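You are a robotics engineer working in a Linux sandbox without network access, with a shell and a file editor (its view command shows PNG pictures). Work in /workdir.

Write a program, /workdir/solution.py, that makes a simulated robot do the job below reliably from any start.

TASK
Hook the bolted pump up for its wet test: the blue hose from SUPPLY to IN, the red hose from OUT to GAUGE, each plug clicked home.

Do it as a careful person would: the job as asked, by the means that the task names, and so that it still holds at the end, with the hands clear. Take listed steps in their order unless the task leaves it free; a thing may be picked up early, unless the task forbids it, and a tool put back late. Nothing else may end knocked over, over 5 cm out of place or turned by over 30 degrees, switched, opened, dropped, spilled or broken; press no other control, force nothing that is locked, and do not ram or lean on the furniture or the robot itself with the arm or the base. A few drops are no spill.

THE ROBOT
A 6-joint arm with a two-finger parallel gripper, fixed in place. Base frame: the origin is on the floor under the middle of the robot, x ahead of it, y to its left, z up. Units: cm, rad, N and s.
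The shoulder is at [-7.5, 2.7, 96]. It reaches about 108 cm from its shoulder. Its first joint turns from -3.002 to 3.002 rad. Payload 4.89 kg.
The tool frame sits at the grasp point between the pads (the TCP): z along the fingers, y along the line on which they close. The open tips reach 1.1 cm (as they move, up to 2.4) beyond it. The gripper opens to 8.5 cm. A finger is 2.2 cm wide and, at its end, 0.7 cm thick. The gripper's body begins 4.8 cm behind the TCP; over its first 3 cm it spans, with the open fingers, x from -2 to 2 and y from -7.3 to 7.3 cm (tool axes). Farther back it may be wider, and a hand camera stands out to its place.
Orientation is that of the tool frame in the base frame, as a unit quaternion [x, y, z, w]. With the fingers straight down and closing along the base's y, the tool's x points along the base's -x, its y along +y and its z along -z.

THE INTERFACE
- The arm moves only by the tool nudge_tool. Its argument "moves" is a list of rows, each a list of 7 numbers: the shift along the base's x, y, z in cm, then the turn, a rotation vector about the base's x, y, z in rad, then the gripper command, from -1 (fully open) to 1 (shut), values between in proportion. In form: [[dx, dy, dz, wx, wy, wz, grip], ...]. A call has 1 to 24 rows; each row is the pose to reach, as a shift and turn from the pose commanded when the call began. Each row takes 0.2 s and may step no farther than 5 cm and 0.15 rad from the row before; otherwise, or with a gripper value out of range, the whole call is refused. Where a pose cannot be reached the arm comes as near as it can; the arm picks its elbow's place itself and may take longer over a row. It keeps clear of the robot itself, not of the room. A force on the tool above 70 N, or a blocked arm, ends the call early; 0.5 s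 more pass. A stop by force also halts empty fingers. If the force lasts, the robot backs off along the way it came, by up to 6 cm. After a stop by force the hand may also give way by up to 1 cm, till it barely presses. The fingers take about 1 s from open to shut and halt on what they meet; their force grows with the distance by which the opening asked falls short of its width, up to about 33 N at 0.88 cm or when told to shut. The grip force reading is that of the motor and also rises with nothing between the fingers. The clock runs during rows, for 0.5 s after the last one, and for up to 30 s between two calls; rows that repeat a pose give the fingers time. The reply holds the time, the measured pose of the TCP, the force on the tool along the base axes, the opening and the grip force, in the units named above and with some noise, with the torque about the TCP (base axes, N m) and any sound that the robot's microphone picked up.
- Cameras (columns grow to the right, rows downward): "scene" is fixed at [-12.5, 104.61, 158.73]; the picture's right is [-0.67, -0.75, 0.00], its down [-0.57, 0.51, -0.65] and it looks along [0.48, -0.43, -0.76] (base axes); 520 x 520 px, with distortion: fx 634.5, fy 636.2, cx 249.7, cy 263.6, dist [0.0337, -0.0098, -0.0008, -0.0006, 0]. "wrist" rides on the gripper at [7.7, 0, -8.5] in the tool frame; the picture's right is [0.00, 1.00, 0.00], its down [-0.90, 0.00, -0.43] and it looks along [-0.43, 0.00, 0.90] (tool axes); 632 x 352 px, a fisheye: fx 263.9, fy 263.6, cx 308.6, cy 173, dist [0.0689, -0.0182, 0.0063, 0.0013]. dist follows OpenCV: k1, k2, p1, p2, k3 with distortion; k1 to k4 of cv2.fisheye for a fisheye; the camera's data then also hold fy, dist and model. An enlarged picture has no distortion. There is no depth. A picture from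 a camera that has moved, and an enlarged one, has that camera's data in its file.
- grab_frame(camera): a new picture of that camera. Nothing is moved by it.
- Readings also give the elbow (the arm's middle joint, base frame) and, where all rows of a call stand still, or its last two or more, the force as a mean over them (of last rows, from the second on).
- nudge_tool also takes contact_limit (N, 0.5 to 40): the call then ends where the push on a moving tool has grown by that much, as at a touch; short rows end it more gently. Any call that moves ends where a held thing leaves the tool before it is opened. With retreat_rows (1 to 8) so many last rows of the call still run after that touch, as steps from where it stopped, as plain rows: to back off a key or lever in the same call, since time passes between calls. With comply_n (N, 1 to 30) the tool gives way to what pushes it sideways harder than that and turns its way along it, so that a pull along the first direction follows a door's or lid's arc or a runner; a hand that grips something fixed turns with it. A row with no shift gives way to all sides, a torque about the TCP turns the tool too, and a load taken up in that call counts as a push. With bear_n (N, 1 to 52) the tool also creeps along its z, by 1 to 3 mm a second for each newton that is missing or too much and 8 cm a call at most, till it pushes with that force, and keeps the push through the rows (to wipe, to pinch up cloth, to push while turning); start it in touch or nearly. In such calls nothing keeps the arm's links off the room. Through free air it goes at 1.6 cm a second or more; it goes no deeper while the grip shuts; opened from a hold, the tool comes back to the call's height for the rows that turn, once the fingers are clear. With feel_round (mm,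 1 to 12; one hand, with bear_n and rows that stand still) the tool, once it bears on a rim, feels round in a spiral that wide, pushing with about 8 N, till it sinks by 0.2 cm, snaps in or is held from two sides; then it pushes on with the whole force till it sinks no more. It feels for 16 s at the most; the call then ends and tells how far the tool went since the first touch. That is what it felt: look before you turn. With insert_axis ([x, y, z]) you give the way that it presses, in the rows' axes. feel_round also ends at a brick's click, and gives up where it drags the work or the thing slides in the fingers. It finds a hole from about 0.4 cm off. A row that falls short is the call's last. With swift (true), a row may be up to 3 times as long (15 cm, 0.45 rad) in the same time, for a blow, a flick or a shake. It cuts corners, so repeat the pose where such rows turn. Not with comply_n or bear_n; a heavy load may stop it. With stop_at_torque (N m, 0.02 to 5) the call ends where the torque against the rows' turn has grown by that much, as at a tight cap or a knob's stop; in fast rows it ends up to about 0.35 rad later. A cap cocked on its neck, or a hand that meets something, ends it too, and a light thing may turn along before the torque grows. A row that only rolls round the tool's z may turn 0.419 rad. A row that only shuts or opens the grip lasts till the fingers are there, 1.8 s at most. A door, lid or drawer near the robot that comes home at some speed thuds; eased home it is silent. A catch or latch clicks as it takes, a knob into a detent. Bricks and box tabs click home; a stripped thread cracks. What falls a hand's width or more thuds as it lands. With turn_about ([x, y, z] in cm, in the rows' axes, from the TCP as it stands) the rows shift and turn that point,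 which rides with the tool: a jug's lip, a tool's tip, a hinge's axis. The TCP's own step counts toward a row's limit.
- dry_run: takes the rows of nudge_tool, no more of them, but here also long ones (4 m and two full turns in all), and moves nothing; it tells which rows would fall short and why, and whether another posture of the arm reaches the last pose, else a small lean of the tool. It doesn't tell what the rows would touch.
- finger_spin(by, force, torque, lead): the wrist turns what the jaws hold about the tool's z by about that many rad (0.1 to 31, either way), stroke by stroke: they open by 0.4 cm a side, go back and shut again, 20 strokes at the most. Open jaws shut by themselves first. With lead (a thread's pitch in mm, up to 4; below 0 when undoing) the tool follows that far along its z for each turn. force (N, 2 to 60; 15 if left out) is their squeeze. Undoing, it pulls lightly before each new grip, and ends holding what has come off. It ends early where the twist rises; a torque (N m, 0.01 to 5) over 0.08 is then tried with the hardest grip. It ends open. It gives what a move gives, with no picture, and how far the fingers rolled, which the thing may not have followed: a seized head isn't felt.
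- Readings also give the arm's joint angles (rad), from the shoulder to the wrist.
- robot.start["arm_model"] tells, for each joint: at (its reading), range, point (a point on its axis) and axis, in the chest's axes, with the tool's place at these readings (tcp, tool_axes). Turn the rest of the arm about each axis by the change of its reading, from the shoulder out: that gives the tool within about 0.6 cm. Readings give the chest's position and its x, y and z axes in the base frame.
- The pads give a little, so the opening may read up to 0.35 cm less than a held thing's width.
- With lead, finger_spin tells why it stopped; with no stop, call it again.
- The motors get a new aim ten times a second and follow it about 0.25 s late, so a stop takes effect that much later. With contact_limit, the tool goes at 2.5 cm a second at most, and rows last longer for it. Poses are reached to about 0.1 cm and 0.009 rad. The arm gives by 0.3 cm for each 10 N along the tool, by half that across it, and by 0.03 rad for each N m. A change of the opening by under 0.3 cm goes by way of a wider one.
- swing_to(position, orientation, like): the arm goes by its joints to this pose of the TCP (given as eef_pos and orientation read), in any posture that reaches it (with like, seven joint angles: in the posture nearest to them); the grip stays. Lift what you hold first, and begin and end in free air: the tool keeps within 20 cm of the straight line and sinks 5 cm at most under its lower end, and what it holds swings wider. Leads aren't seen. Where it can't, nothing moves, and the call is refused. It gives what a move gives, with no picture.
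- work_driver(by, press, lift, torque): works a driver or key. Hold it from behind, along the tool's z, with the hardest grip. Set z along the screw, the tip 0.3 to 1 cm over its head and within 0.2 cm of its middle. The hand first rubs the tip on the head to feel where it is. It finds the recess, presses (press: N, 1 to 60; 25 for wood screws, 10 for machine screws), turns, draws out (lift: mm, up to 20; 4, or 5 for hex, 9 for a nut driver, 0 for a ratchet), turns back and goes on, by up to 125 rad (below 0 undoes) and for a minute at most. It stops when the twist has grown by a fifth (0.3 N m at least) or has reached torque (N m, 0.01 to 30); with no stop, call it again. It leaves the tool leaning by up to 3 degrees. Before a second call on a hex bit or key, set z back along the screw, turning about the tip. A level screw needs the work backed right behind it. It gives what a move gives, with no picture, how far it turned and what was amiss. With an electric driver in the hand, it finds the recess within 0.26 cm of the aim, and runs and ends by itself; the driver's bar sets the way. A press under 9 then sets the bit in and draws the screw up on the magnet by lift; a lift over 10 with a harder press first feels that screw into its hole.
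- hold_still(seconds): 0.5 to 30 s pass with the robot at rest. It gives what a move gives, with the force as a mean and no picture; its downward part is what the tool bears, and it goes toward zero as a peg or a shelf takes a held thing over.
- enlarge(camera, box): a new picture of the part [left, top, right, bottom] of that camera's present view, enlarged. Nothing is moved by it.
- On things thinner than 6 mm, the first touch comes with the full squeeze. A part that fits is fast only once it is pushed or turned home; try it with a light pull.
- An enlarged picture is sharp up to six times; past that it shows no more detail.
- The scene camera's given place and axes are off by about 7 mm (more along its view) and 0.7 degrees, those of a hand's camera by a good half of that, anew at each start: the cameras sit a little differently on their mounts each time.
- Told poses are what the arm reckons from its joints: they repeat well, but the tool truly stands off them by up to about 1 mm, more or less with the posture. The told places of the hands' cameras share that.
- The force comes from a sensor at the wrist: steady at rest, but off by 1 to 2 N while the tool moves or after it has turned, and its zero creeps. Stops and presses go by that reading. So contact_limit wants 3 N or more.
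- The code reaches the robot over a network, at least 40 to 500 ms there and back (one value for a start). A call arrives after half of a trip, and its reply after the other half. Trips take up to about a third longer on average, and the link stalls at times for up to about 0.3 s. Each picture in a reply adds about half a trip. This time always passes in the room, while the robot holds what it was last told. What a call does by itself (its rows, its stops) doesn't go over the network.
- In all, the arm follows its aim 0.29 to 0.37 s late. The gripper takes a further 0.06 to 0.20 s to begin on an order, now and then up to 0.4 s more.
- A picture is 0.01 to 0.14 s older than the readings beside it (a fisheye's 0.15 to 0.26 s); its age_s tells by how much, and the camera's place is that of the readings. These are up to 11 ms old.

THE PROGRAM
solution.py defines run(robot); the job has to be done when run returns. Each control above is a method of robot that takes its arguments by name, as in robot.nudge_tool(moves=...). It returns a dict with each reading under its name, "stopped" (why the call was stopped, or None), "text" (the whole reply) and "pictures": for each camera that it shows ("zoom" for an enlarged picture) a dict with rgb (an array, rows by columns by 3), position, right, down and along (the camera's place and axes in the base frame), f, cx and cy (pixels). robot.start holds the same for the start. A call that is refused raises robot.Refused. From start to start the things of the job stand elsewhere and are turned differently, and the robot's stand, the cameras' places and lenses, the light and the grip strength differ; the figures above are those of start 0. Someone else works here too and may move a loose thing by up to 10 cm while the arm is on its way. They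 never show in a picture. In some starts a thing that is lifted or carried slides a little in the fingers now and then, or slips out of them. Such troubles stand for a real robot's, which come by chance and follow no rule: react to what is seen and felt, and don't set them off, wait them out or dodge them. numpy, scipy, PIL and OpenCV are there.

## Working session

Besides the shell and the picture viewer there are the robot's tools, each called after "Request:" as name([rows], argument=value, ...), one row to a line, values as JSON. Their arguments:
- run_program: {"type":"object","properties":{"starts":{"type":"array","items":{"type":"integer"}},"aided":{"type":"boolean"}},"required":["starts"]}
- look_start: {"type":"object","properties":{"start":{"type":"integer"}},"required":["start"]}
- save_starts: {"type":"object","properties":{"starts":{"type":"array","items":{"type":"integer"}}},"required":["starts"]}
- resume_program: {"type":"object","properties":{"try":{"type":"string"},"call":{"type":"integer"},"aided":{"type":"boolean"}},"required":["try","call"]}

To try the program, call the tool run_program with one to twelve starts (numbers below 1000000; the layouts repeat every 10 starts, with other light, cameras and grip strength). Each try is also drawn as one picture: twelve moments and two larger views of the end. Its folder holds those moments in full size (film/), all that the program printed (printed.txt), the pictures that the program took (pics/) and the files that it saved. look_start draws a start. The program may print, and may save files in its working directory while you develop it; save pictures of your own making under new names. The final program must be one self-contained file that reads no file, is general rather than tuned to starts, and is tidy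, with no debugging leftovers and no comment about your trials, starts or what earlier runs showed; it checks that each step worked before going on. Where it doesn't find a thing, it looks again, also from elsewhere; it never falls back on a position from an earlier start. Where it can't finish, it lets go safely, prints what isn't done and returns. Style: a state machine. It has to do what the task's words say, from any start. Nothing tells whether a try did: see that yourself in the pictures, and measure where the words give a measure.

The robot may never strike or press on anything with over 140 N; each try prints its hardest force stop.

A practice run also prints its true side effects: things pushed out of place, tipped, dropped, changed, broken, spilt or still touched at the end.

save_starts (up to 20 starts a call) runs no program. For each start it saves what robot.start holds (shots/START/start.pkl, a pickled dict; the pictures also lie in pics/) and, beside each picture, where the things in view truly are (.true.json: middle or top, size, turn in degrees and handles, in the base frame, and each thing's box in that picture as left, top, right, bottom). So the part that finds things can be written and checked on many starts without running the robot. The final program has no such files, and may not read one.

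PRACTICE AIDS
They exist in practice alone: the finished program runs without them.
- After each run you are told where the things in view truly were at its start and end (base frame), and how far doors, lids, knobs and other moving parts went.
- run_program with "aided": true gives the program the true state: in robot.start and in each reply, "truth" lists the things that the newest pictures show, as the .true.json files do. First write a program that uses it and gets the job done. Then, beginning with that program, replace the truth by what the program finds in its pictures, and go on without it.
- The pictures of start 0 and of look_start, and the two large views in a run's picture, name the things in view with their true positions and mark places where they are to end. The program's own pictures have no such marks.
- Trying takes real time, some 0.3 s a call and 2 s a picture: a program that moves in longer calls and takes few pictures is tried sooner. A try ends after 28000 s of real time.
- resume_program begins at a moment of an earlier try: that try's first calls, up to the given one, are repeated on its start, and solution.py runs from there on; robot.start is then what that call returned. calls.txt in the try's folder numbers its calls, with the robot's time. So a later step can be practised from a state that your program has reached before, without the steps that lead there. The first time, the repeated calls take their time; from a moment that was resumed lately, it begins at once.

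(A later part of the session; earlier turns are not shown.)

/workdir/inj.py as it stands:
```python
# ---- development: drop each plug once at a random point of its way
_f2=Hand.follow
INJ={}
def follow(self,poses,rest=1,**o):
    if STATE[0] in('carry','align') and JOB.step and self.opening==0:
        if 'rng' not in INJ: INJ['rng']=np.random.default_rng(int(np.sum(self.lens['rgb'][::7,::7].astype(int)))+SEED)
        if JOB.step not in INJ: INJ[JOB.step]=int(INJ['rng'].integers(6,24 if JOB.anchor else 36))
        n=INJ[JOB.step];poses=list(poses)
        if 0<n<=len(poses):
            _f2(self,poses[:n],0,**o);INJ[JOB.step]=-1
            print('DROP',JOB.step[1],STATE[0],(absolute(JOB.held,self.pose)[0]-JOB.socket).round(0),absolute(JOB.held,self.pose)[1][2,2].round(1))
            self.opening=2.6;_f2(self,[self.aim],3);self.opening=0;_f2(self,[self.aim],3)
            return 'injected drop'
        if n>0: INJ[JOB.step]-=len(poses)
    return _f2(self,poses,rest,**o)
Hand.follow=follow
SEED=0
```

```bash
cd /workdir && grep -n "detours\|setbacks\|MOST_DETOURS\|MOST_SETBACKS" src/*.py dev.py inj.py; wc -l src/*.py; cat src/h_job.py
```

```text
src/f_hand.py:116:        detours = [(start, goal)] if is_clear(start, goal) else itertools.product(exits(start), exits(goal))
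src/f_hand.py:117:        for first, last in sorted(detours, key=lambda d: length(np.diff([start, *d, goal], axis=0)).sum()):
src/h_job.py:268:        self.detours[self.step] += 1
  105 src/a_head.py
   63 src/b_view.py
  109 src/c_sockets.py
  301 src/d_plugs.py
  128 src/e_world.py
  182 src/f_hand.py
  291 src/g_plan.py
  414 src/h_job.py
 1593 total
# ---------------------------------------------------------------- the job as a state machine

class State(Enum):
    SURVEY = auto()         # find the row of sockets
    CALIBRATE = auto()      # measure the sockets and the camera's mounting
    FIND = auto()           # find the loose plugs of the next step's hose
    FETCH = auto()          # where the fingers can't get at the plugs, bring them into the open by the hose
    INSPECT = auto()        # look at a plug closely and plan the grip
    GRIP = auto()
    RELAY = auto()          # lay the hose down where the arm gets at it better
    CARRY = auto()
    ALIGN = auto()          # see how the plug sits in the fingers and set it over the bore
    ENTER = auto()          # ease the nose into the bore
    PUSH = auto()           # till it clicks
    TUG = auto()            # try the plug with a light pull
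    RELEASE = auto()
    VERIFY = auto()         # look at all four plugs
    RECOVER = auto()        # after a setback: put down what is held and get clear
    DONE = auto()
    FAILED = auto()


class Job:
    """Each state has a method of its name, which checks its own work and returns the next state."""

    def __init__(self, robot):
        self.robot = robot
        self.hand = Hand(robot)
        self.calibrated = False
        self.seated = set()             # sockets whose plug has clicked home and stood a pull
        self.visits = Counter()         # by step and state
        self.loose_ends = {}            # by colour, where a hose's second plug is expected
        self.hose_at = None             # the middle of what was last seen of the present hose
        self.plugs = []
        self.views = []                 # close pictures of the plug to grip
        self.plan = None
        self.held = None                # the plug's pose in tool axes
        self.trail = []                 # the corners of the way that the held plug has come
        self.misses = 0                 # tries to seat the plug with this grip that failed

    def run(self):
        state = State.SURVEY
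        while state not in (State.DONE, State.FAILED):
            self.visits[self.step, state] += 1
            try:
                state = getattr(self, state.name.lower())()
            except (Setback, self.robot.Refused) as trouble:
                print(f"{state.name}: {trouble}")
                state = State.RECOVER if self.count(State.RECOVER) < MOST_ROUNDS + 3 else State.FAILED
        for colour, name in STEPS:
            print(f"{colour} plug in {name}: {'clicked home' if name in self.seated else 'NOT DONE'}")

    @property
    def step(self):
        """The colour and socket of the first step that isn't done."""
        return next((step for step in STEPS if step[1] not in self.seated), None)

    @property
    def colour(self):
        return self.step[0]

    @property
    def socket(self):
        return self.hand.bench.sockets[self.step[1]]

    @property
    def anchor(self):
        """The pose of the present hose's seated plug, if it has one."""
        names = [name for colour, name in STEPS if colour == self.colour and name in self.seated]
        return seat_of(self.hand.bench.sockets[names[0]]) if names else None

    def count(self, state):
        """How often the present step has come to this state."""
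        return self.visits[self.step, state]

    def height(self, tool):
        """How far above its seat the tool holds the plug."""
        return absolute(self.held, tool)[0][2] - seat_of(self.socket)[0][2]

    def at_height(self, height):
        """The pose straight above or below the tool's aim that holds the plug this far above its seat."""
        return shifted(self.hand.aim, (height - self.height(self.hand.aim)) * UP)

    def in_bore(self, plug):
        offset = plug[0] - seat_of(self.socket)[0]
        return length(offset[:2]) < 0.6 and offset[2] < ENTERED and angle(plug[1][:, 2], -UP) < 0.35

    def check_hold(self):
        thing, least, most = ("plug", 1.4, 2.0) if self.held else ("hose", 0.3, 1.2)
        if not least < self.hand.width < most:
            raise Setback(f"the fingers hold no {thing}: they are {self.hand.width:.2f} cm apart")

    def survey(self):
        hand, scene = self.hand, self.robot.start["pictures"]["scene"]
        hand.bench = None
        z = USUAL_BENCH_HEIGHT + SOCKET_HEIGHT
        middle = View(scene).on_level([scene["cx"], scene["cy"]], z - 5) + 5 * UP
        sightings = []
        for ahead, left in SURVEY_SPOTS:
            target = middle + [ahead + 3 * self.count(State.RECOVER) % 10, left, 0]
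            if hand.face(target, 0.3 * hand.bearing(target), 1.15, 34):
                view = hand.picture(target, 30)
                sightings += [(view.position, ray) for ray in socket_rays(view, z)]
                row = socket_row(socket_candidates(sightings, z))
                if row:
                    hand.bench = Bench(row)
                    return State.CALIBRATE
        raise Setback("the sockets were not found")

    def calibrate(self):
        hand, rough = self.hand, self.hand.bench.sockets
        names, sightings = [name for _, name in STEPS], []
        for round_by, dip, distance, roll in ((-0.7, 0.9, 14, -0.3), (0.3, 1.1, 28, -1.3), (-0.2, 1.1, 19, 1.3)):
            names.reverse()
            for name in names:
                if hand.face(rough[name], hand.bearing(rough[name]) + round_by, dip, distance, roll):
                    view = hand.picture(rough[name], 3)
                    rim = rim_of(view, rough[name])
                    if rim is not None:
                        sightings.append((name, view, (rim - view.position) @ view.axes))
        counts = Counter(sighting[0] for sighting in sightings)
        if any(counts[name] < 2 for name in names):
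            raise Setback("not every socket showed in two close pictures")
        sockets, hand.mount_error = adjust(rough, sightings)
        for spare, neighbour in (("RETURN", "SUPPLY"), ("DRAIN", "GAUGE")):
            sockets[spare] = rough[spare] + sockets[neighbour] - rough[neighbour]
        hand.bench, self.calibrated = Bench(sockets), True
        return State.FIND

    def pictures(self, target, sides):
        """Wide pictures of the target from these sides (azimuth, dip), a little different in each round."""
        variation = 0.15 * (self.count(State.FIND) % 3 - 1)
        for azimuth, dip in sides:
            if self.hand.face(target, azimuth + variation, dip, 34):
                yield self.hand.picture(target, 22)

    def lookouts(self):
        """Places to search for the hose, likeliest first, each with the sides to look from."""
        hand, bench = self.hand, self.hand.bench
        if self.anchor:
            yield self.loose_ends[self.colour][0], [(azimuth_of(bench.back) + by, 0.7) for by in (0.8, -0.4, 0.2)]
        between = np.mean([bench.sockets[name] for colour, name in STEPS if colour == self.colour], axis=0)
        for ahead, left in ((13, 0), (13, -18), (13, 18), (-4, 0), (-4, 18), (-4, -18), (13, -36), (13, 36)):
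            target = between - ahead * bench.back + left * bench.left - (SOCKET_HEIGHT - 1) * UP
            yield target, [(hand.bearing(target) + by, 1.05) for by in (0.3, -0.9, -0.3)]

    def look_for_plugs(self, target, sides):
        """Add the loose plugs that show round the target.  True once there are all of them."""
        bench, anchor, views = self.hand.bench, self.anchor, []
        for view in self.pictures(target, sides):
            views.append(view)
            for plug in find_plugs(views, self.colour, bench) if len(views) > 1 else []:
                if all(length(plug[0] - known[0]) > 1.7 for known in self.plugs + [anchor] if known):
                    self.plugs.append(plug)
                    self.hose_at = np.mean([centre - 7 * axes[:, 2] for centre, axes in self.plugs], axis=0)
                if len(self.plugs) == (1 if anchor else 2):
                    return True
        points = hose_points(views, self.colour, bench, target)
        points = points[points[:, 2] < bench.top + 15]
        if len(points) > 60:
            self.hose_at = points.mean(0)
        return False

    def find(self):
        if self.count(State.FIND) > MOST_ROUNDS:
            return State.FAILED
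        self.plugs, self.hose_at = [], None
        for target, sides in self.lookouts():
            if not self.look_for_plugs(target, sides) and self.hose_at is not None:
                back = azimuth_of(self.hand.bench.back)
                self.look_for_plugs(self.hose_at, [(back - 0.9, 0.9), (back, 1.4), (back + 0.9, 0.9)])
            if self.hose_at is not None:
                getting_nowhere = self.count(State.FIND) % 5 == 0 and not any(map(self.in_bore, self.plugs))
                return State.INSPECT if self.plugs and not getting_nowhere else State.FETCH
        raise Setback(f"the {self.colour} hose was not found")

    def fetch(self):
        hand, bench, anchor = self.hand, self.hand.bench, self.anchor
        sides = ((1.3, 0.9), (0.4, 0.7), (0.0, 1.6), (-0.4, 0.7), (-1.3, 0.9))
        views = list(self.pictures(self.hose_at, [(azimuth_of(bench.back) + by, dip) for by, dip in sides]))
        points = hose_points(views, self.colour, bench, self.hose_at)
        hand.hoses.pop(self.colour, None)
        plan = plan_fetching(hand, self.colour, points, anchor, self.socket, self.count(State.FETCH) - 1)
        if plan is None:
            raise Setback(f"the fingers can't get at the {self.colour} hose")
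        hand.hoses, grip, way = plan
        hand.opening = GRIP_OPENING
        hand.travel(backed_off(grip, STAND_OFF))
        self.close_in(grip)
        self.check_hold()
        return self.lay_down(way)

    def choose_plan(self):
        hand, anchor = self.hand, self.anchor
        entered = [plug for plug in self.plugs if self.in_bore(plug)]
        if anchor:
            self.loose_ends[self.colour] = self.plugs[0]
            hand.hoses[self.colour] = hose_balls(anchor, self.plugs[0])[:-2]
        if entered:
            return plan_pressing(hand, entered[0])
        if anchor:
            return plan_plugging(hand, self.colour, self.plugs[0], anchor, self.socket, True)
        return plan_first_plug(hand, self.colour, self.plugs, self.socket)

    def measure(self, views, guess):
        plug, shares = fit_plug(views, self.colour, guess, hidden=IN_A_SOCKET if self.in_bore(guess) else IN_THE_OPEN)
        if min(shares) < LEAST_OUTLINE:
            raise Setback("a close picture doesn't show the plug where it was seen before")
        return plug

    def inspect(self):
        hand, close_views = self.hand, {}
        while True:
            self.plan = self.choose_plan()
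            if self.plan is None:
                return State.FETCH
            chosen = int(np.argmin([length(plug[0] - self.plan.plug[0]) for plug in self.plugs]))
            if chosen in close_views:
                self.views = close_views[chosen]
                self.plugs.insert(0, self.plugs.pop(chosen))
                return State.GRIP
            centre, axes = self.plugs[chosen]
            dip = 1.0 - 0.4 * abs(axes[2, 2])
            close_views[chosen] = [hand.picture(centre, 4) for round_by in (-1.2, 0.3)
                                   if hand.face(centre, hand.bearing(centre) + round_by, dip, 18)]
            if len(close_views[chosen]) < 2:
                raise Setback("the plug can't be seen from two sides")
            self.plugs[chosen] = self.measure(close_views[chosen], self.plugs[chosen])

    def close_in(self, grip):
        """From the stand-off to the grip pose, and shut the fingers."""
        hand = self.hand
        hand.follow(line(hand.aim, grip, 0.5), contact_limit=9)
        if length(hand.pose[0] - grip[0]) > 0.6:
            raise Setback("the fingers met something on their way in")
        hand.set_opening(0)
        hand.hoses.pop(self.colour, None)
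        self.trail = [hand.aim]

    def grip(self):
        hand, plan, seen = self.hand, self.plan, self.plugs[0]
        hand.opening = GRIP_OPENING
        hand.travel(backed_off(plan.grip, STAND_OFF))
        plug = self.measure(self.views + [hand.picture(seen[0], 4)], seen)
        self.close_in(shifted(plan.grip, plug[0] - seen[0]))
        centre, axes = relative((plug[0], plan.plug[1]), hand.pose)
        self.held, self.misses = (centre * [1, 0, 1], axes), 0
        self.check_hold()
        if self.in_bore(plug):
            return State.PUSH
        return State.RELAY if plan.lay_at else State.CARRY

    def bring(self, corners):
        """Take what is held through these poses."""
        for corner in corners:
            self.hand.go(corner)
            self.trail.append(corner)
            self.check_hold()

    def put_down(self, pose):
        self.hand.follow(line(self.hand.aim, pose, 0.3), contact_limit=6)

    def lay_down(self, way):
        self.bring(way[:-1])
        self.put_down(way[-1])
        self.let_go()
        self.mind_the_arch()
        self.detours[self.step] += 1
        return State.FIND

    def mind_the_arch(self):
        if self.anchor:
            self.hand.hoses[self.colour] = hose_balls(self.anchor, self.loose_ends[self.colour])

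    def relay(self):
        return self.lay_down([shifted(self.hand.aim, 2 * UP), shifted(self.plan.lay_at, 2 * UP), self.plan.lay_at])

    def carry(self):
        hand = self.hand
        if self.anchor:
            self.bring(tethered_way(hand.bench, hand.aim, self.held, self.socket, self.plan.azimuth))
        else:
            self.bring(free_way(hand, hand.aim, self.held, self.socket, self.plan.azimuth))
        return State.ALIGN

    def look_in_hand(self, in_doubt):
        """Measure how the plug sits in the fingers."""
        hand = self.hand
        self.check_hold()
        expected = absolute(self.held, hand.pose)
        view = hand.picture(expected[0], 4.5)
        plug, share = fit_held_plug(view, self.colour, hand.pose, expected, hand.width, in_doubt)
        if share < 0.7 * LEAST_OUTLINE:
            raise Setback("the plug doesn't show clearly between the fingers")
        self.held = relative(plug, hand.pose)
        pad_corner = np.array([FINGER_HALF_WIDTH, 0, finger_reach(hand.width)])
        if (pad_corner - self.held[0]) @ self.held[1][:, 2] > HEX_HALF:
            raise Setback("the plug has slid so that the fingers would meet the socket")

    def align(self):
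        hand = self.hand
        hand.move(self.at_height(HOVER), 0.5, rest=1)
        for look in range(5):
            self.look_in_hand(in_doubt=self.misses and look == 0)
            centre, axes = absolute(self.held, hand.aim)
            tip = centre + NOSE_END * axes[:, 2] - self.socket
            if length(tip[:2]) < 0.1 + 0.04 * look and tip[2] < 0.9 and angle(axes[:, 2], -UP) < 0.06:
                return State.ENTER
            sides = [azimuth for azimuth, _ in seatings(hand, self.held, self.socket, hand.hoses)
                     if abs(azimuth - self.plan.azimuth) < 0.5]
            if not sides:
                raise Setback("the plug has tipped in the fingers so far that the hand can't stand it upright")
            azimuth = min(sides, key=lambda side: abs(side - self.plan.azimuth))
            hand.move(over_socket(self.held, self.socket, azimuth, ON_RIM + 0.6), 1.0, rest=2)
        raise Setback("the plug doesn't come to rest over the bore")

    def try_again(self, trouble):
        """The plug is still in the fingers but not home: set it over the bore anew."""
        self.misses += 1
        if self.misses > 2:
            raise Setback(trouble)
        print(f"{trouble}; trying again")
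        return State.ALIGN

    def enter(self):
        hand = self.hand
        hand.follow(line(hand.aim, self.at_height(0.5), 0.1), contact_limit=10)
        self.check_hold()
        if ENTERED < self.height(hand.pose) < ON_RIM + 0.4:
            hand.follow([hand.aim], bear_n=10, feel_round=5, insert_axis=[0, 0, -1])
            hand.aim = hand.pose
            self.check_hold()
        if self.height(hand.pose) > ENTERED:
            return self.try_again("the nose did not enter the bore")
        return State.PUSH

    def push(self):
        hand = self.hand
        for height in (-0.55, -0.8, -1.05, -1.3):       # the arm gives, so these ask for about 17 to 40 N
            hand.move(self.at_height(height), 0.15, rest=2)
            if any(sound in hand.reading.get("heard", "") for sound in CLICKS):
                break
        return State.TUG

    def tug(self):
        hand = self.hand
        home = self.height(hand.pose)
        hand.move(self.at_height(home), 0.3, rest=2)
        slack = hand.force[2]
        for lift in (0.3, 0.45, 0.6):
            hand.move(self.at_height(home + lift), 0.15, rest=2)
            if slack - hand.force[2] > TEST_PULL and self.height(hand.pose) < home + 0.2:
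                hand.move(self.at_height(home), 0.3, rest=1)
                return State.RELEASE
        return self.try_again("the plug gave way to a light pull")

    def let_go(self):
        """Open the fingers and draw them back the way they came."""
        hand = self.hand
        self.held, self.trail = None, []
        hand.set_opening(GRIP_OPENING)
        for away in (backed_off(hand.aim, STAND_OFF), backed_off(hand.aim, 2.5), shifted(hand.aim, 3 * UP)):
            if hand.can_follow([hand.aim, away]):
                hand.move(away, 1.2)
                return

    def release(self):
        hand, colour, socket, anchor = self.hand, self.colour, self.socket, self.anchor
        if anchor is None:
            self.loose_ends[colour] = standing_plug(hand.bench, socket, arch_azimuth(self.plan.azimuth, self.plan.side))
        hand.hoses[colour] = hose_balls(seat_of(socket), anchor or self.loose_ends[colour])
        self.seated.add(self.step[1])
        self.let_go()
        return State.FIND if self.step else State.VERIFY

    def verify(self):
        hand, bench = self.hand, self.hand.bench
        for colour, name in STEPS[::-1]:
            seat = seat_of(bench.sockets[name])

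            def upright(plug):
                return np.concatenate([(plug[0] - seat[0])[:2] / 0.05, plug[1][:2, 2] / 0.02])

            for round_by in (0.3, -0.2, 0.8):
                if hand.face(seat[0], azimuth_of(bench.back) + round_by, 0.4, 22):
                    plug, shares = fit_plug([hand.picture(seat[0], 4)], colour, seat, belief=upright, hidden=IN_A_SOCKET)
                    if shares[0] >= LEAST_OUTLINE and length(plug[0] - seat[0]) < 0.25:
                        break
            else:
                self.seated.discard(name)
                raise Setback(f"the {colour} plug doesn't show home in {name}")
        return State.DONE

    def recover(self):
        hand = self.hand
        if self.held and self.in_bore(absolute(self.held, hand.pose)):
            self.trail = []             # it may have clicked home, and pulling would force it out
        while self.trail and hand.width > 0.3:
            corner = self.trail.pop()
            if self.trail:
                hand.go(corner)
            else:
                self.put_down(corner)
        self.let_go()
        if self.count(State.RECOVER) >= MOST_ROUNDS:
            return State.FAILED
        if self.step is None:
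            return State.VERIFY
        self.mind_the_arch()
        return State.FIND if self.calibrated else State.SURVEY


def run(robot):
    Job(robot).run()
```

```bash
cd /workdir && cat src/a_head.py src/f_hand.py; cat dev.py inj.py
```

```text
"""Hook the pump up for its wet test: blue hose SUPPLY to IN, red hose OUT to GAUGE.

Units are cm, rad, N and s.  A pose is a pair (position, rotation matrix) in the base frame.
"""
import itertools
from collections import Counter, namedtuple
from enum import Enum, auto

import cv2
import numpy as np
from scipy import ndimage
from scipy.optimize import least_squares
from scipy.spatial.transform import Rotation

UP = np.array([0.0, 0.0, 1.0])

# The job, and the sockets from right to left as the hook-up chart draws them.
STEPS = (("blue", "SUPPLY"), ("blue", "IN"), ("red", "OUT"), ("red", "GAUGE"))
SOCKET_NAMES = ("RETURN", "SUPPLY", "IN", "OUT", "GAUGE", "DRAIN")

# Sizes of the parts.
USUAL_BENCH_HEIGHT = 74.0       # only aims the first pictures; the height is then measured
SOCKET_HEIGHT = 10.85           # rim above the bench
SOCKET_RADIUS = 1.065
MANIFOLD_SPAN, PUMP_SPAN = 7.6, 13.7
HEX_HALF, HEX_RADIUS, HEX_FLAT = 1.3, 0.918, 0.795
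NOSE_END, NOSE_RADIUS, NOSE_CHAMFER = 2.7, 0.4, 0.12    # ends count from the middle of the hexagon
FERRULE_END, FERRULE_RADIUS = -2.3, 0.55
HOSE_LENGTH, HOSE_RADIUS = 40.0, 0.4

# Sizes of the robot.
FULL_OPENING, GRIP_OPENING = 8.5, 4.2
FINGER_HALF_WIDTH = 1.1
STAND_RADIUS = 10.0
PAD_GIVE = 0.03                 # the opening reads this much less than a held plug's width

STAND_OFF = 5.0                 # the fingers wait this far from a plug
HOVER = 3.0                     # a plug waits this far above its seat
ON_RIM = NOSE_END - HEX_HALF    # at this height over its seat a plug's nose meets the socket
ENTERED = 1.1                   # and below this it is in the bore
TEST_PULL = 5.0                 # a plug that is home stands this pull
LEAST_OUTLINE = 0.45            # so much of a plug's outline must show where it is taken to be
MOST_ROUNDS = 14                # of finding and gripping, for each plug
CLICKS = ("snap", "click")

# Where to look for the sockets: ahead and left of the point that the scene camera is aimed at.
SURVEY_SPOTS = ((4, -22), (4, -8), (4, 8), (4, 22), (10, 34), (10, 0), (10, -34), (10, -46), (16, -15), (16, 15))


# ---------------------------------------------------------------- geometry

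def unit(v):
    v = np.asarray(v, float)
    return v / np.maximum(np.linalg.norm(v, axis=-1, keepdims=True), 1e-12)


def length(v):
    return np.linalg.norm(v, axis=-1)


def turn(rotvec):
    return Rotation.from_rotvec(rotvec).as_matrix()


def turn_between(start, end):
    return Rotation.from_matrix(end @ start.T).as_rotvec()


def swing(a, b):
    """The shortest rotation that takes the unit vector a to b."""
    axis = np.cross(a, b)
    return turn(unit(axis) * np.arctan2(length(axis), a @ b))


def angle(a, b):
    return np.arccos(np.clip(unit(a) @ unit(b), -1, 1))


def heading(azimuth, dip=0.0):
    """The unit vector with this compass direction that points down by dip."""
    return np.array([np.cos(azimuth) * np.cos(dip), np.sin(azimuth) * np.cos(dip), -np.sin(dip)])


def azimuth_of(v):
    return np.arctan2(v[1], v[0])


def wrap(a):
    return (a + np.pi) % (2 * np.pi) - np.pi


def frame(z, towards_x):
    """A rotation matrix with this z axis whose x axis leans as near to towards_x as it can."""
    z = unit(z)
    y = unit(np.cross(z, towards_x))
    return np.column_stack([np.cross(y, z), y, z])


def line(start, end, step, turn_step=0.12):
    """Poses along the straight way from start to end, without the start."""
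    shift, rotvec = end[0] - start[0], turn_between(start[1], end[1])
    n = max(1, int(np.ceil(max(length(shift) / step, length(rotvec) / turn_step))))
    return [(start[0] + shift * k / n, turn(rotvec * k / n) @ start[1]) for k in range(1, n + 1)]


# ---------------------------------------------------------------- moving and looking

class Setback(Exception):
    """A step did not go as planned."""


class Hand:
    """Moves the tool, keeping the arm off the bench's things, and takes pictures with it."""

    def __init__(self, robot):
        self.robot = robot
        self.model = ArmModel(robot.start)
        self.reading = robot.start
        self.aim = self.pose
        self.opening = FULL_OPENING
        self.bench = None
        self.hoses = {}                     # by colour, balls round the hoses that stand in the air
        self.mount_error = np.zeros(6)
        self.lens = robot.start["pictures"]["wrist"]
        position, axes = self.pose
        self.eye = (self.lens["position"] - position) @ axes
        self.eye_axes = axes.T @ frame(self.lens["along"], self.lens["right"])

    @property
    def pose(self):
        return np.array(self.reading["eef_pos"], float), Rotation.from_quat(self.reading["orientation"]).as_matrix()

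    @property
    def joints(self):
        return np.delete(np.array(self.reading["joint angles"], float), 2)

    @property
    def width(self):
        return self.reading["gripper_width"]

    @property
    def force(self):
        return np.array(self.reading.get("mean force", self.reading["force"]), float)

    def follow(self, poses, rest=1, **options):
        """Go through the poses, one a row, and rest for some rows.  Returns why it stopped early, if it did."""
        poses = list(poses) + [poses[-1]] * rest
        grip = 1 - 2 * self.opening / FULL_OPENING
        for first in range(0, len(poses), 24):
            batch = poses[first:first + 24]
            rows = [np.concatenate([p - self.aim[0], turn_between(self.aim[1], axes), [grip]]).tolist()
                    for p, axes in batch]
            self.reading = self.robot.nudge_tool(moves=rows, **options)
            self.aim = batch[-1]
            astray = length(self.pose[0] - self.aim[0]) > 1.5 or length(turn_between(self.pose[1], self.aim[1])) > 0.1
            if self.reading["stopped"] or astray:
                self.aim = self.pose
                return self.reading["stopped"] or "the arm fell short"
        return None

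    def move(self, pose, step, rest=0):
        """Straight through free air."""
        stopped = self.follow(line(self.aim, pose, step), rest)
        if stopped:
            raise Setback(f"a move was stopped: {stopped}")

    def set_opening(self, opening):
        self.opening = opening
        self.follow([self.aim], rest=2)

    def clearance(self, q, opening, pad_allowance=0.0, hoses=None):
        """The least distance from the arm and hand to the fixed things and the hoses in the air.

        The finger pads count as farther off than they are by pad_allowance.
        """
        if q is None:
            return -np.inf
        position, axes = self.model.pose(q)
        hand = hand_balls(opening)
        hand[:, :3] = position + hand[:, :3] @ axes.T
        hand[hand[:, 3] < 1.0, 3] -= pad_allowance
        arm = self.model.arm_balls(q)
        balls = np.vstack([hand, arm])
        if self.bench is None:
            room = np.min(balls[:, 2] - balls[:, 3]) - (USUAL_BENCH_HEIGHT + 27)
        else:
            room = np.min(self.bench.distance(balls[:, :3]) - balls[:, 3])
        to_hoses = [gap_between(balls, hose) for hose in (hoses or self.hoses).values()]
        to_stand = np.min(length(hand[:, :2] - self.model.base[:2]) - hand[:, 3]) - STAND_RADIUS
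        return min(room, to_stand, gap_between(hand, arm[:10]) + 1.5, *to_hoses)

    def can_follow(self, corners, margin=None):
        """Whether the joints can take the tool along straight lines through these poses, with this much room."""
        way = [self.model.joints(pose) for a, b in zip(corners, corners[1:]) for pose in [a] + line(a, b, 3.0, 0.2)]
        if any(q is None for q in way) or np.abs(np.diff(way, axis=0)).max() > 1.0:
            return False
        return margin is None or all(self.clearance(q, GRIP_OPENING) > margin for q in way)

    def leg(self, start, end):
        """Joint angles from start to end, a row's length apart and without the start."""
        probe = [self.model.pose(q) for q in np.linspace(start, end, 7)]
        rows = max(max(length(b[0] - a[0]) / 3.5, length(turn_between(a[1], b[1])) / 0.125)
                   for a, b in zip(probe, probe[1:]))
        return list(np.linspace(start, end, int(np.ceil(6 * rows - 1e-6)) + 1)[1:])

    def route(self, goal, margin=2.0):
        """Poses that lead by the joints to the goal's angles, over or in front of whatever is in the way."""
        start, opening = self.joints, max(self.opening, self.width)
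        margin = min(margin, self.clearance(start, opening) - 0.2, self.clearance(goal, opening) - 0.2)

        def is_clear(a, b):
            return all(self.clearance(q, opening) >= margin for q in self.leg(a, b))

        def exits(q):
            pose = self.model.pose(q)
            ways = [-pose[1][:, 2], UP] + ([-self.bench.back, UP - self.bench.back] if self.bench else [])
            aside = [self.model.joints(shifted(pose, by * way)) for way in ways for by in (6, 12, 20)]
            raised = [q - by * np.array([0, 1, 0, 1, 0, 0]) for by in (0.2, 0.35, 0.5)]
            return [q] + [e for e in aside + raised if e is not None and np.abs(e - q).max() < 1.5 and is_clear(q, e)]

        detours = [(start, goal)] if is_clear(start, goal) else itertools.product(exits(start), exits(goal))
        for first, last in sorted(detours, key=lambda d: length(np.diff([start, *d, goal], axis=0)).sum()):
            if is_clear(first, last):
                way = self.leg(start, first) + self.leg(first, last) + self.leg(last, goal)
                return [self.model.pose(q) for q in way or [goal]]
        return None

    def travel(self, pose):
        goal = self.model.joints(pose)
        way = None if goal is None else self.route(goal)
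        if way is None:
            raise Setback("no clear way leads there")
        stopped = self.follow(way, rest=2)
        if stopped:
            raise Setback(f"a move was stopped: {stopped}")
        self.aim = self.pose                # at rest in free air the tool stands where it was told to

    def go(self, pose):
        """Straight to the pose where the arm can, otherwise by the joints."""
        if self.can_follow([self.aim, pose], -0.5):
            self.move(pose, 1.5)
        else:
            self.travel(pose)

    def picture(self, target, radius):
        """An enlarged picture from the wrist camera of the ball of this radius round the target."""
        position, axes = self.pose
        local = (target - position - axes @ self.eye) @ axes @ self.eye_axes - self.mount_error[:3]
        lens = self.lens
        matrix = np.array([[lens["f"], 0, lens["cx"]], [0, lens["fy"], lens["cy"]], [0, 0, 1]])
        flat = (local[:2] / max(local[2], 1.0)).reshape(1, 1, 2)
        middle = cv2.fisheye.distortPoints(flat, matrix, np.array(lens["dist"], float)).ravel()
        half = np.clip(lens["f"] * np.arctan(radius / length(local)), 50, 175)
        size = np.array(lens["rgb"].shape[1::-1])
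        middle = np.clip(middle, 50, size - 50)
        box = np.concatenate([np.maximum(middle - half, 0), np.minimum(middle + half, size)])
        reply = self.robot.enlarge(camera="wrist", box=[int(round(b)) for b in box])
        return View(reply["pictures"]["zoom"], self.mount_error)

    def face(self, target, azimuth, dip, distance, roll=0.0):
        """Bring the camera as near as it can come to looking at the target from this side.  False if it can't."""
        above_fingers = frame(self.eye_axes @ [0, -0.25, 1], self.eye_axes[:, 0])
        changes = itertools.product((0, -0.25, 0.25, -0.5, 0.5, -0.9, 0.9), (0, -0.15, 0.15, -0.3, 0.3),
                                    (0, 4, 8, 14), (0, -0.4, 0.4, -0.8, 0.8, -1.3, 1.3))
        for round_by, dip_by, back_by, roll_by in sorted(changes, key=lambda c: np.abs(c) @ [1, 1.6, 0.07, 0.4]):
            sight = heading(azimuth + round_by, dip + dip_by)
            eye = target - (distance + back_by) * sight
            level = heading(azimuth + round_by + np.pi / 2)
            axes = turn(sight * (roll + roll_by)) @ frame(sight, level) @ above_fingers.T
            goal = self.model.joints((eye - axes @ self.eye, axes))
            if self.clearance(goal, max(self.opening, self.width)) < 2.0:
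                continue
            if self.bench is not None and self.bench.hides(target, eye) or self.route(goal) is None:
                continue
            self.travel(self.model.pose(goal))
            return True
        return False

    def bearing(self, point):
        """The compass direction in which the arm stretches to reach a point."""
        return azimuth_of(point - self.model.base)


def gap_between(balls, others):
    return np.min(length(balls[:, None, :3] - others[:, :3]) - balls[:, None, 3] - others[:, 3], initial=np.inf)




# ---- development logging
import pickle, time
np.set_printoptions(precision=2,suppress=True,linewidth=200)
LOG=[]
def _keep(tag,views,*x):
    LOG.append((tag,[dict(v.__dict__,rgb=v.rgb.astype(np.uint8)) for v in views])+x)
_fit=fit_plug
_held=fit_held_plug
def fit_held_plug(view,colour,tool,expected,width,doubt):
    p,s=_held(view,colour,tool,expected,width,doubt);_keep('fit',[view],colour,expected,p,tool,width);h=relative(p,tool)
    print('    held#%d'%(len(LOG)-1),h[0],'lean %.1f'%np.degrees(angle(h[1][:,2],UP)),'share %.2f'%s,'w',width);return p,s
def fit_plug(views,colour,guess,**o):
    p,s=_fit(views,colour,guess,**o);_keep('fit',views,colour,guess,p,JOB.hand.pose)
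    print('    fit#%d'%(len(LOG)-1),p[0],p[1][:,2],'d',p[0]-guess[0],'shares',np.array(s));return p,s
_find=find_plugs
def find_plugs(views,colour,bench):
    P=_find(views,colour,bench);_keep('find',views,colour,P)
    print('    find#%d'%(len(LOG)-1),len(views),*[f'{p[0]}{p[1][:,2]}' for p in P]);return P
_hp=hose_points
def hose_points(views,colour,bench,around):
    P=_hp(views,colour,bench,around)
    if STATE[0]=='fetch': _keep('find',views,colour,[])
    print('    hose#%d'%(len(LOG)-1),len(views),len(P));return P
_pf=plan_fetching
_tp=thick_part
def thick_part(P):
    e=_tp(P);print('    ends',e);return e
def plan_fetching(hand,colour,points,*a):
    t=time.process_time();p=_pf(hand,colour,points,*a)
    print('    fetch plan',p and (p[1][0],p[1][1][:,2]),p and [w[0].round().tolist() for w in p[2]],'cpu %.1f'%(time.process_time()-t));return p
_follow=Hand.follow
def follow(self,poses,rest=1,**o):
    st=_follow(self,poses,rest,**o)
    if st or self.reading.get('heard') or STATE[0] in('enter','push','tug'):
        print('    follow',st and st.replace('stopped in ','')[:42],self.reading.get('heard'),'F',self.force,'w',self.width,'h %.2f'%JOB.height(self.pose) if JOB.held is not None and JOB.step else '')
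    if st=='the arm fell short':
        print('    TEXT',self.reading['text'][:400].replace('\n',' | '),'\n    goal',poses[-1][0],self.model.joints(poses[-1]),'now',self.joints,'rows',len(poses))
    return st
Hand.follow=follow
_travel=Hand.travel
def travel(self,*a,**k):
    if self.opening==0: print('    travel by joints with the plug')
    return _travel(self,*a,**k)
Hand.travel=travel
STATE=['']
def _wrap(name):
    f=getattr(Job,name)
    def g(self):
        STATE[0]=name;t=time.process_time()
        print('[%5.1f]'%self.hand.reading['time_s'],name,self.step)
        r=f(self);h=self.hand
        if name=='calibrate': print('    mount',h.mount_error[:3],np.degrees(h.mount_error[3:]),*[h.bench.sockets[n] for n in SOCKET_NAMES])
        if name=='inspect' and self.plan:
            p=self.plan;print('    plan cost %.2f lean %.0f'%(p.cost,np.degrees(angle(p.plug[1][:,2],p.grip[1][:,2]))),'tool',p.grip[1][:,2],'az',p.azimuth and round(np.degrees(p.azimuth)),p.side,p.lay_at and p.lay_at[0],'cpu %.1f'%(time.process_time()-t))
        if name in('grip',) and self.held is not None: print('    held',self.held[0],self.held[1][:,2],'w',h.width)
        return r
    setattr(Job,name,g)
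for _s in State:
    if hasattr(Job,_s.name.lower()): _wrap(_s.name.lower())
def run(robot):
    global JOB
    JOB=Job(robot)
    import io,contextlib
    buf=io.StringIO()
    try:
        with contextlib.redirect_stdout(buf): JOB.run()
    finally:
        open('dev.txt','w').write(buf.getvalue());print('\n'.join(l[:95] for l in buf.getvalue().split('\n') if l and (l[0] not in ' [' or '] relay' in l or '] fetch' in l or 'thud' in l or ' pop' in l) and not l.endswith('clicked home')))
        pickle.dump((JOB.hand.bench and JOB.hand.bench.sockets,JOB.hand.mount_error,LOG),open('log.pkl','wb'))
# ---- development: drop each plug once at a random point of its way
_f2=Hand.follow
INJ={}
def follow(self,poses,rest=1,**o):
    if STATE[0] in('carry','align') and JOB.step and self.opening==0:
        if 'rng' not in INJ: INJ['rng']=np.random.default_rng(int(np.sum(self.lens['rgb'][::7,::7].astype(int)))+SEED)
        if JOB.step not in INJ: INJ[JOB.step]=int(INJ['rng'].integers(6,24 if JOB.anchor else 36))
        n=INJ[JOB.step];poses=list(poses)
        if 0<n<=len(poses):
            _f2(self,poses[:n],0,**o);INJ[JOB.step]=-1
            print('DROP',JOB.step[1],STATE[0],(absolute(JOB.held,self.pose)[0]-JOB.socket).round(0),absolute(JOB.held,self.pose)[1][2,2].round(1))
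            self.opening=2.6;_f2(self,[self.aim],3);self.opening=0;_f2(self,[self.aim],3)
            return 'injected drop'
        if n>0: INJ[JOB.step]-=len(poses)
    return _f2(self,poses,rest,**o)
Hand.follow=follow
SEED=0
```

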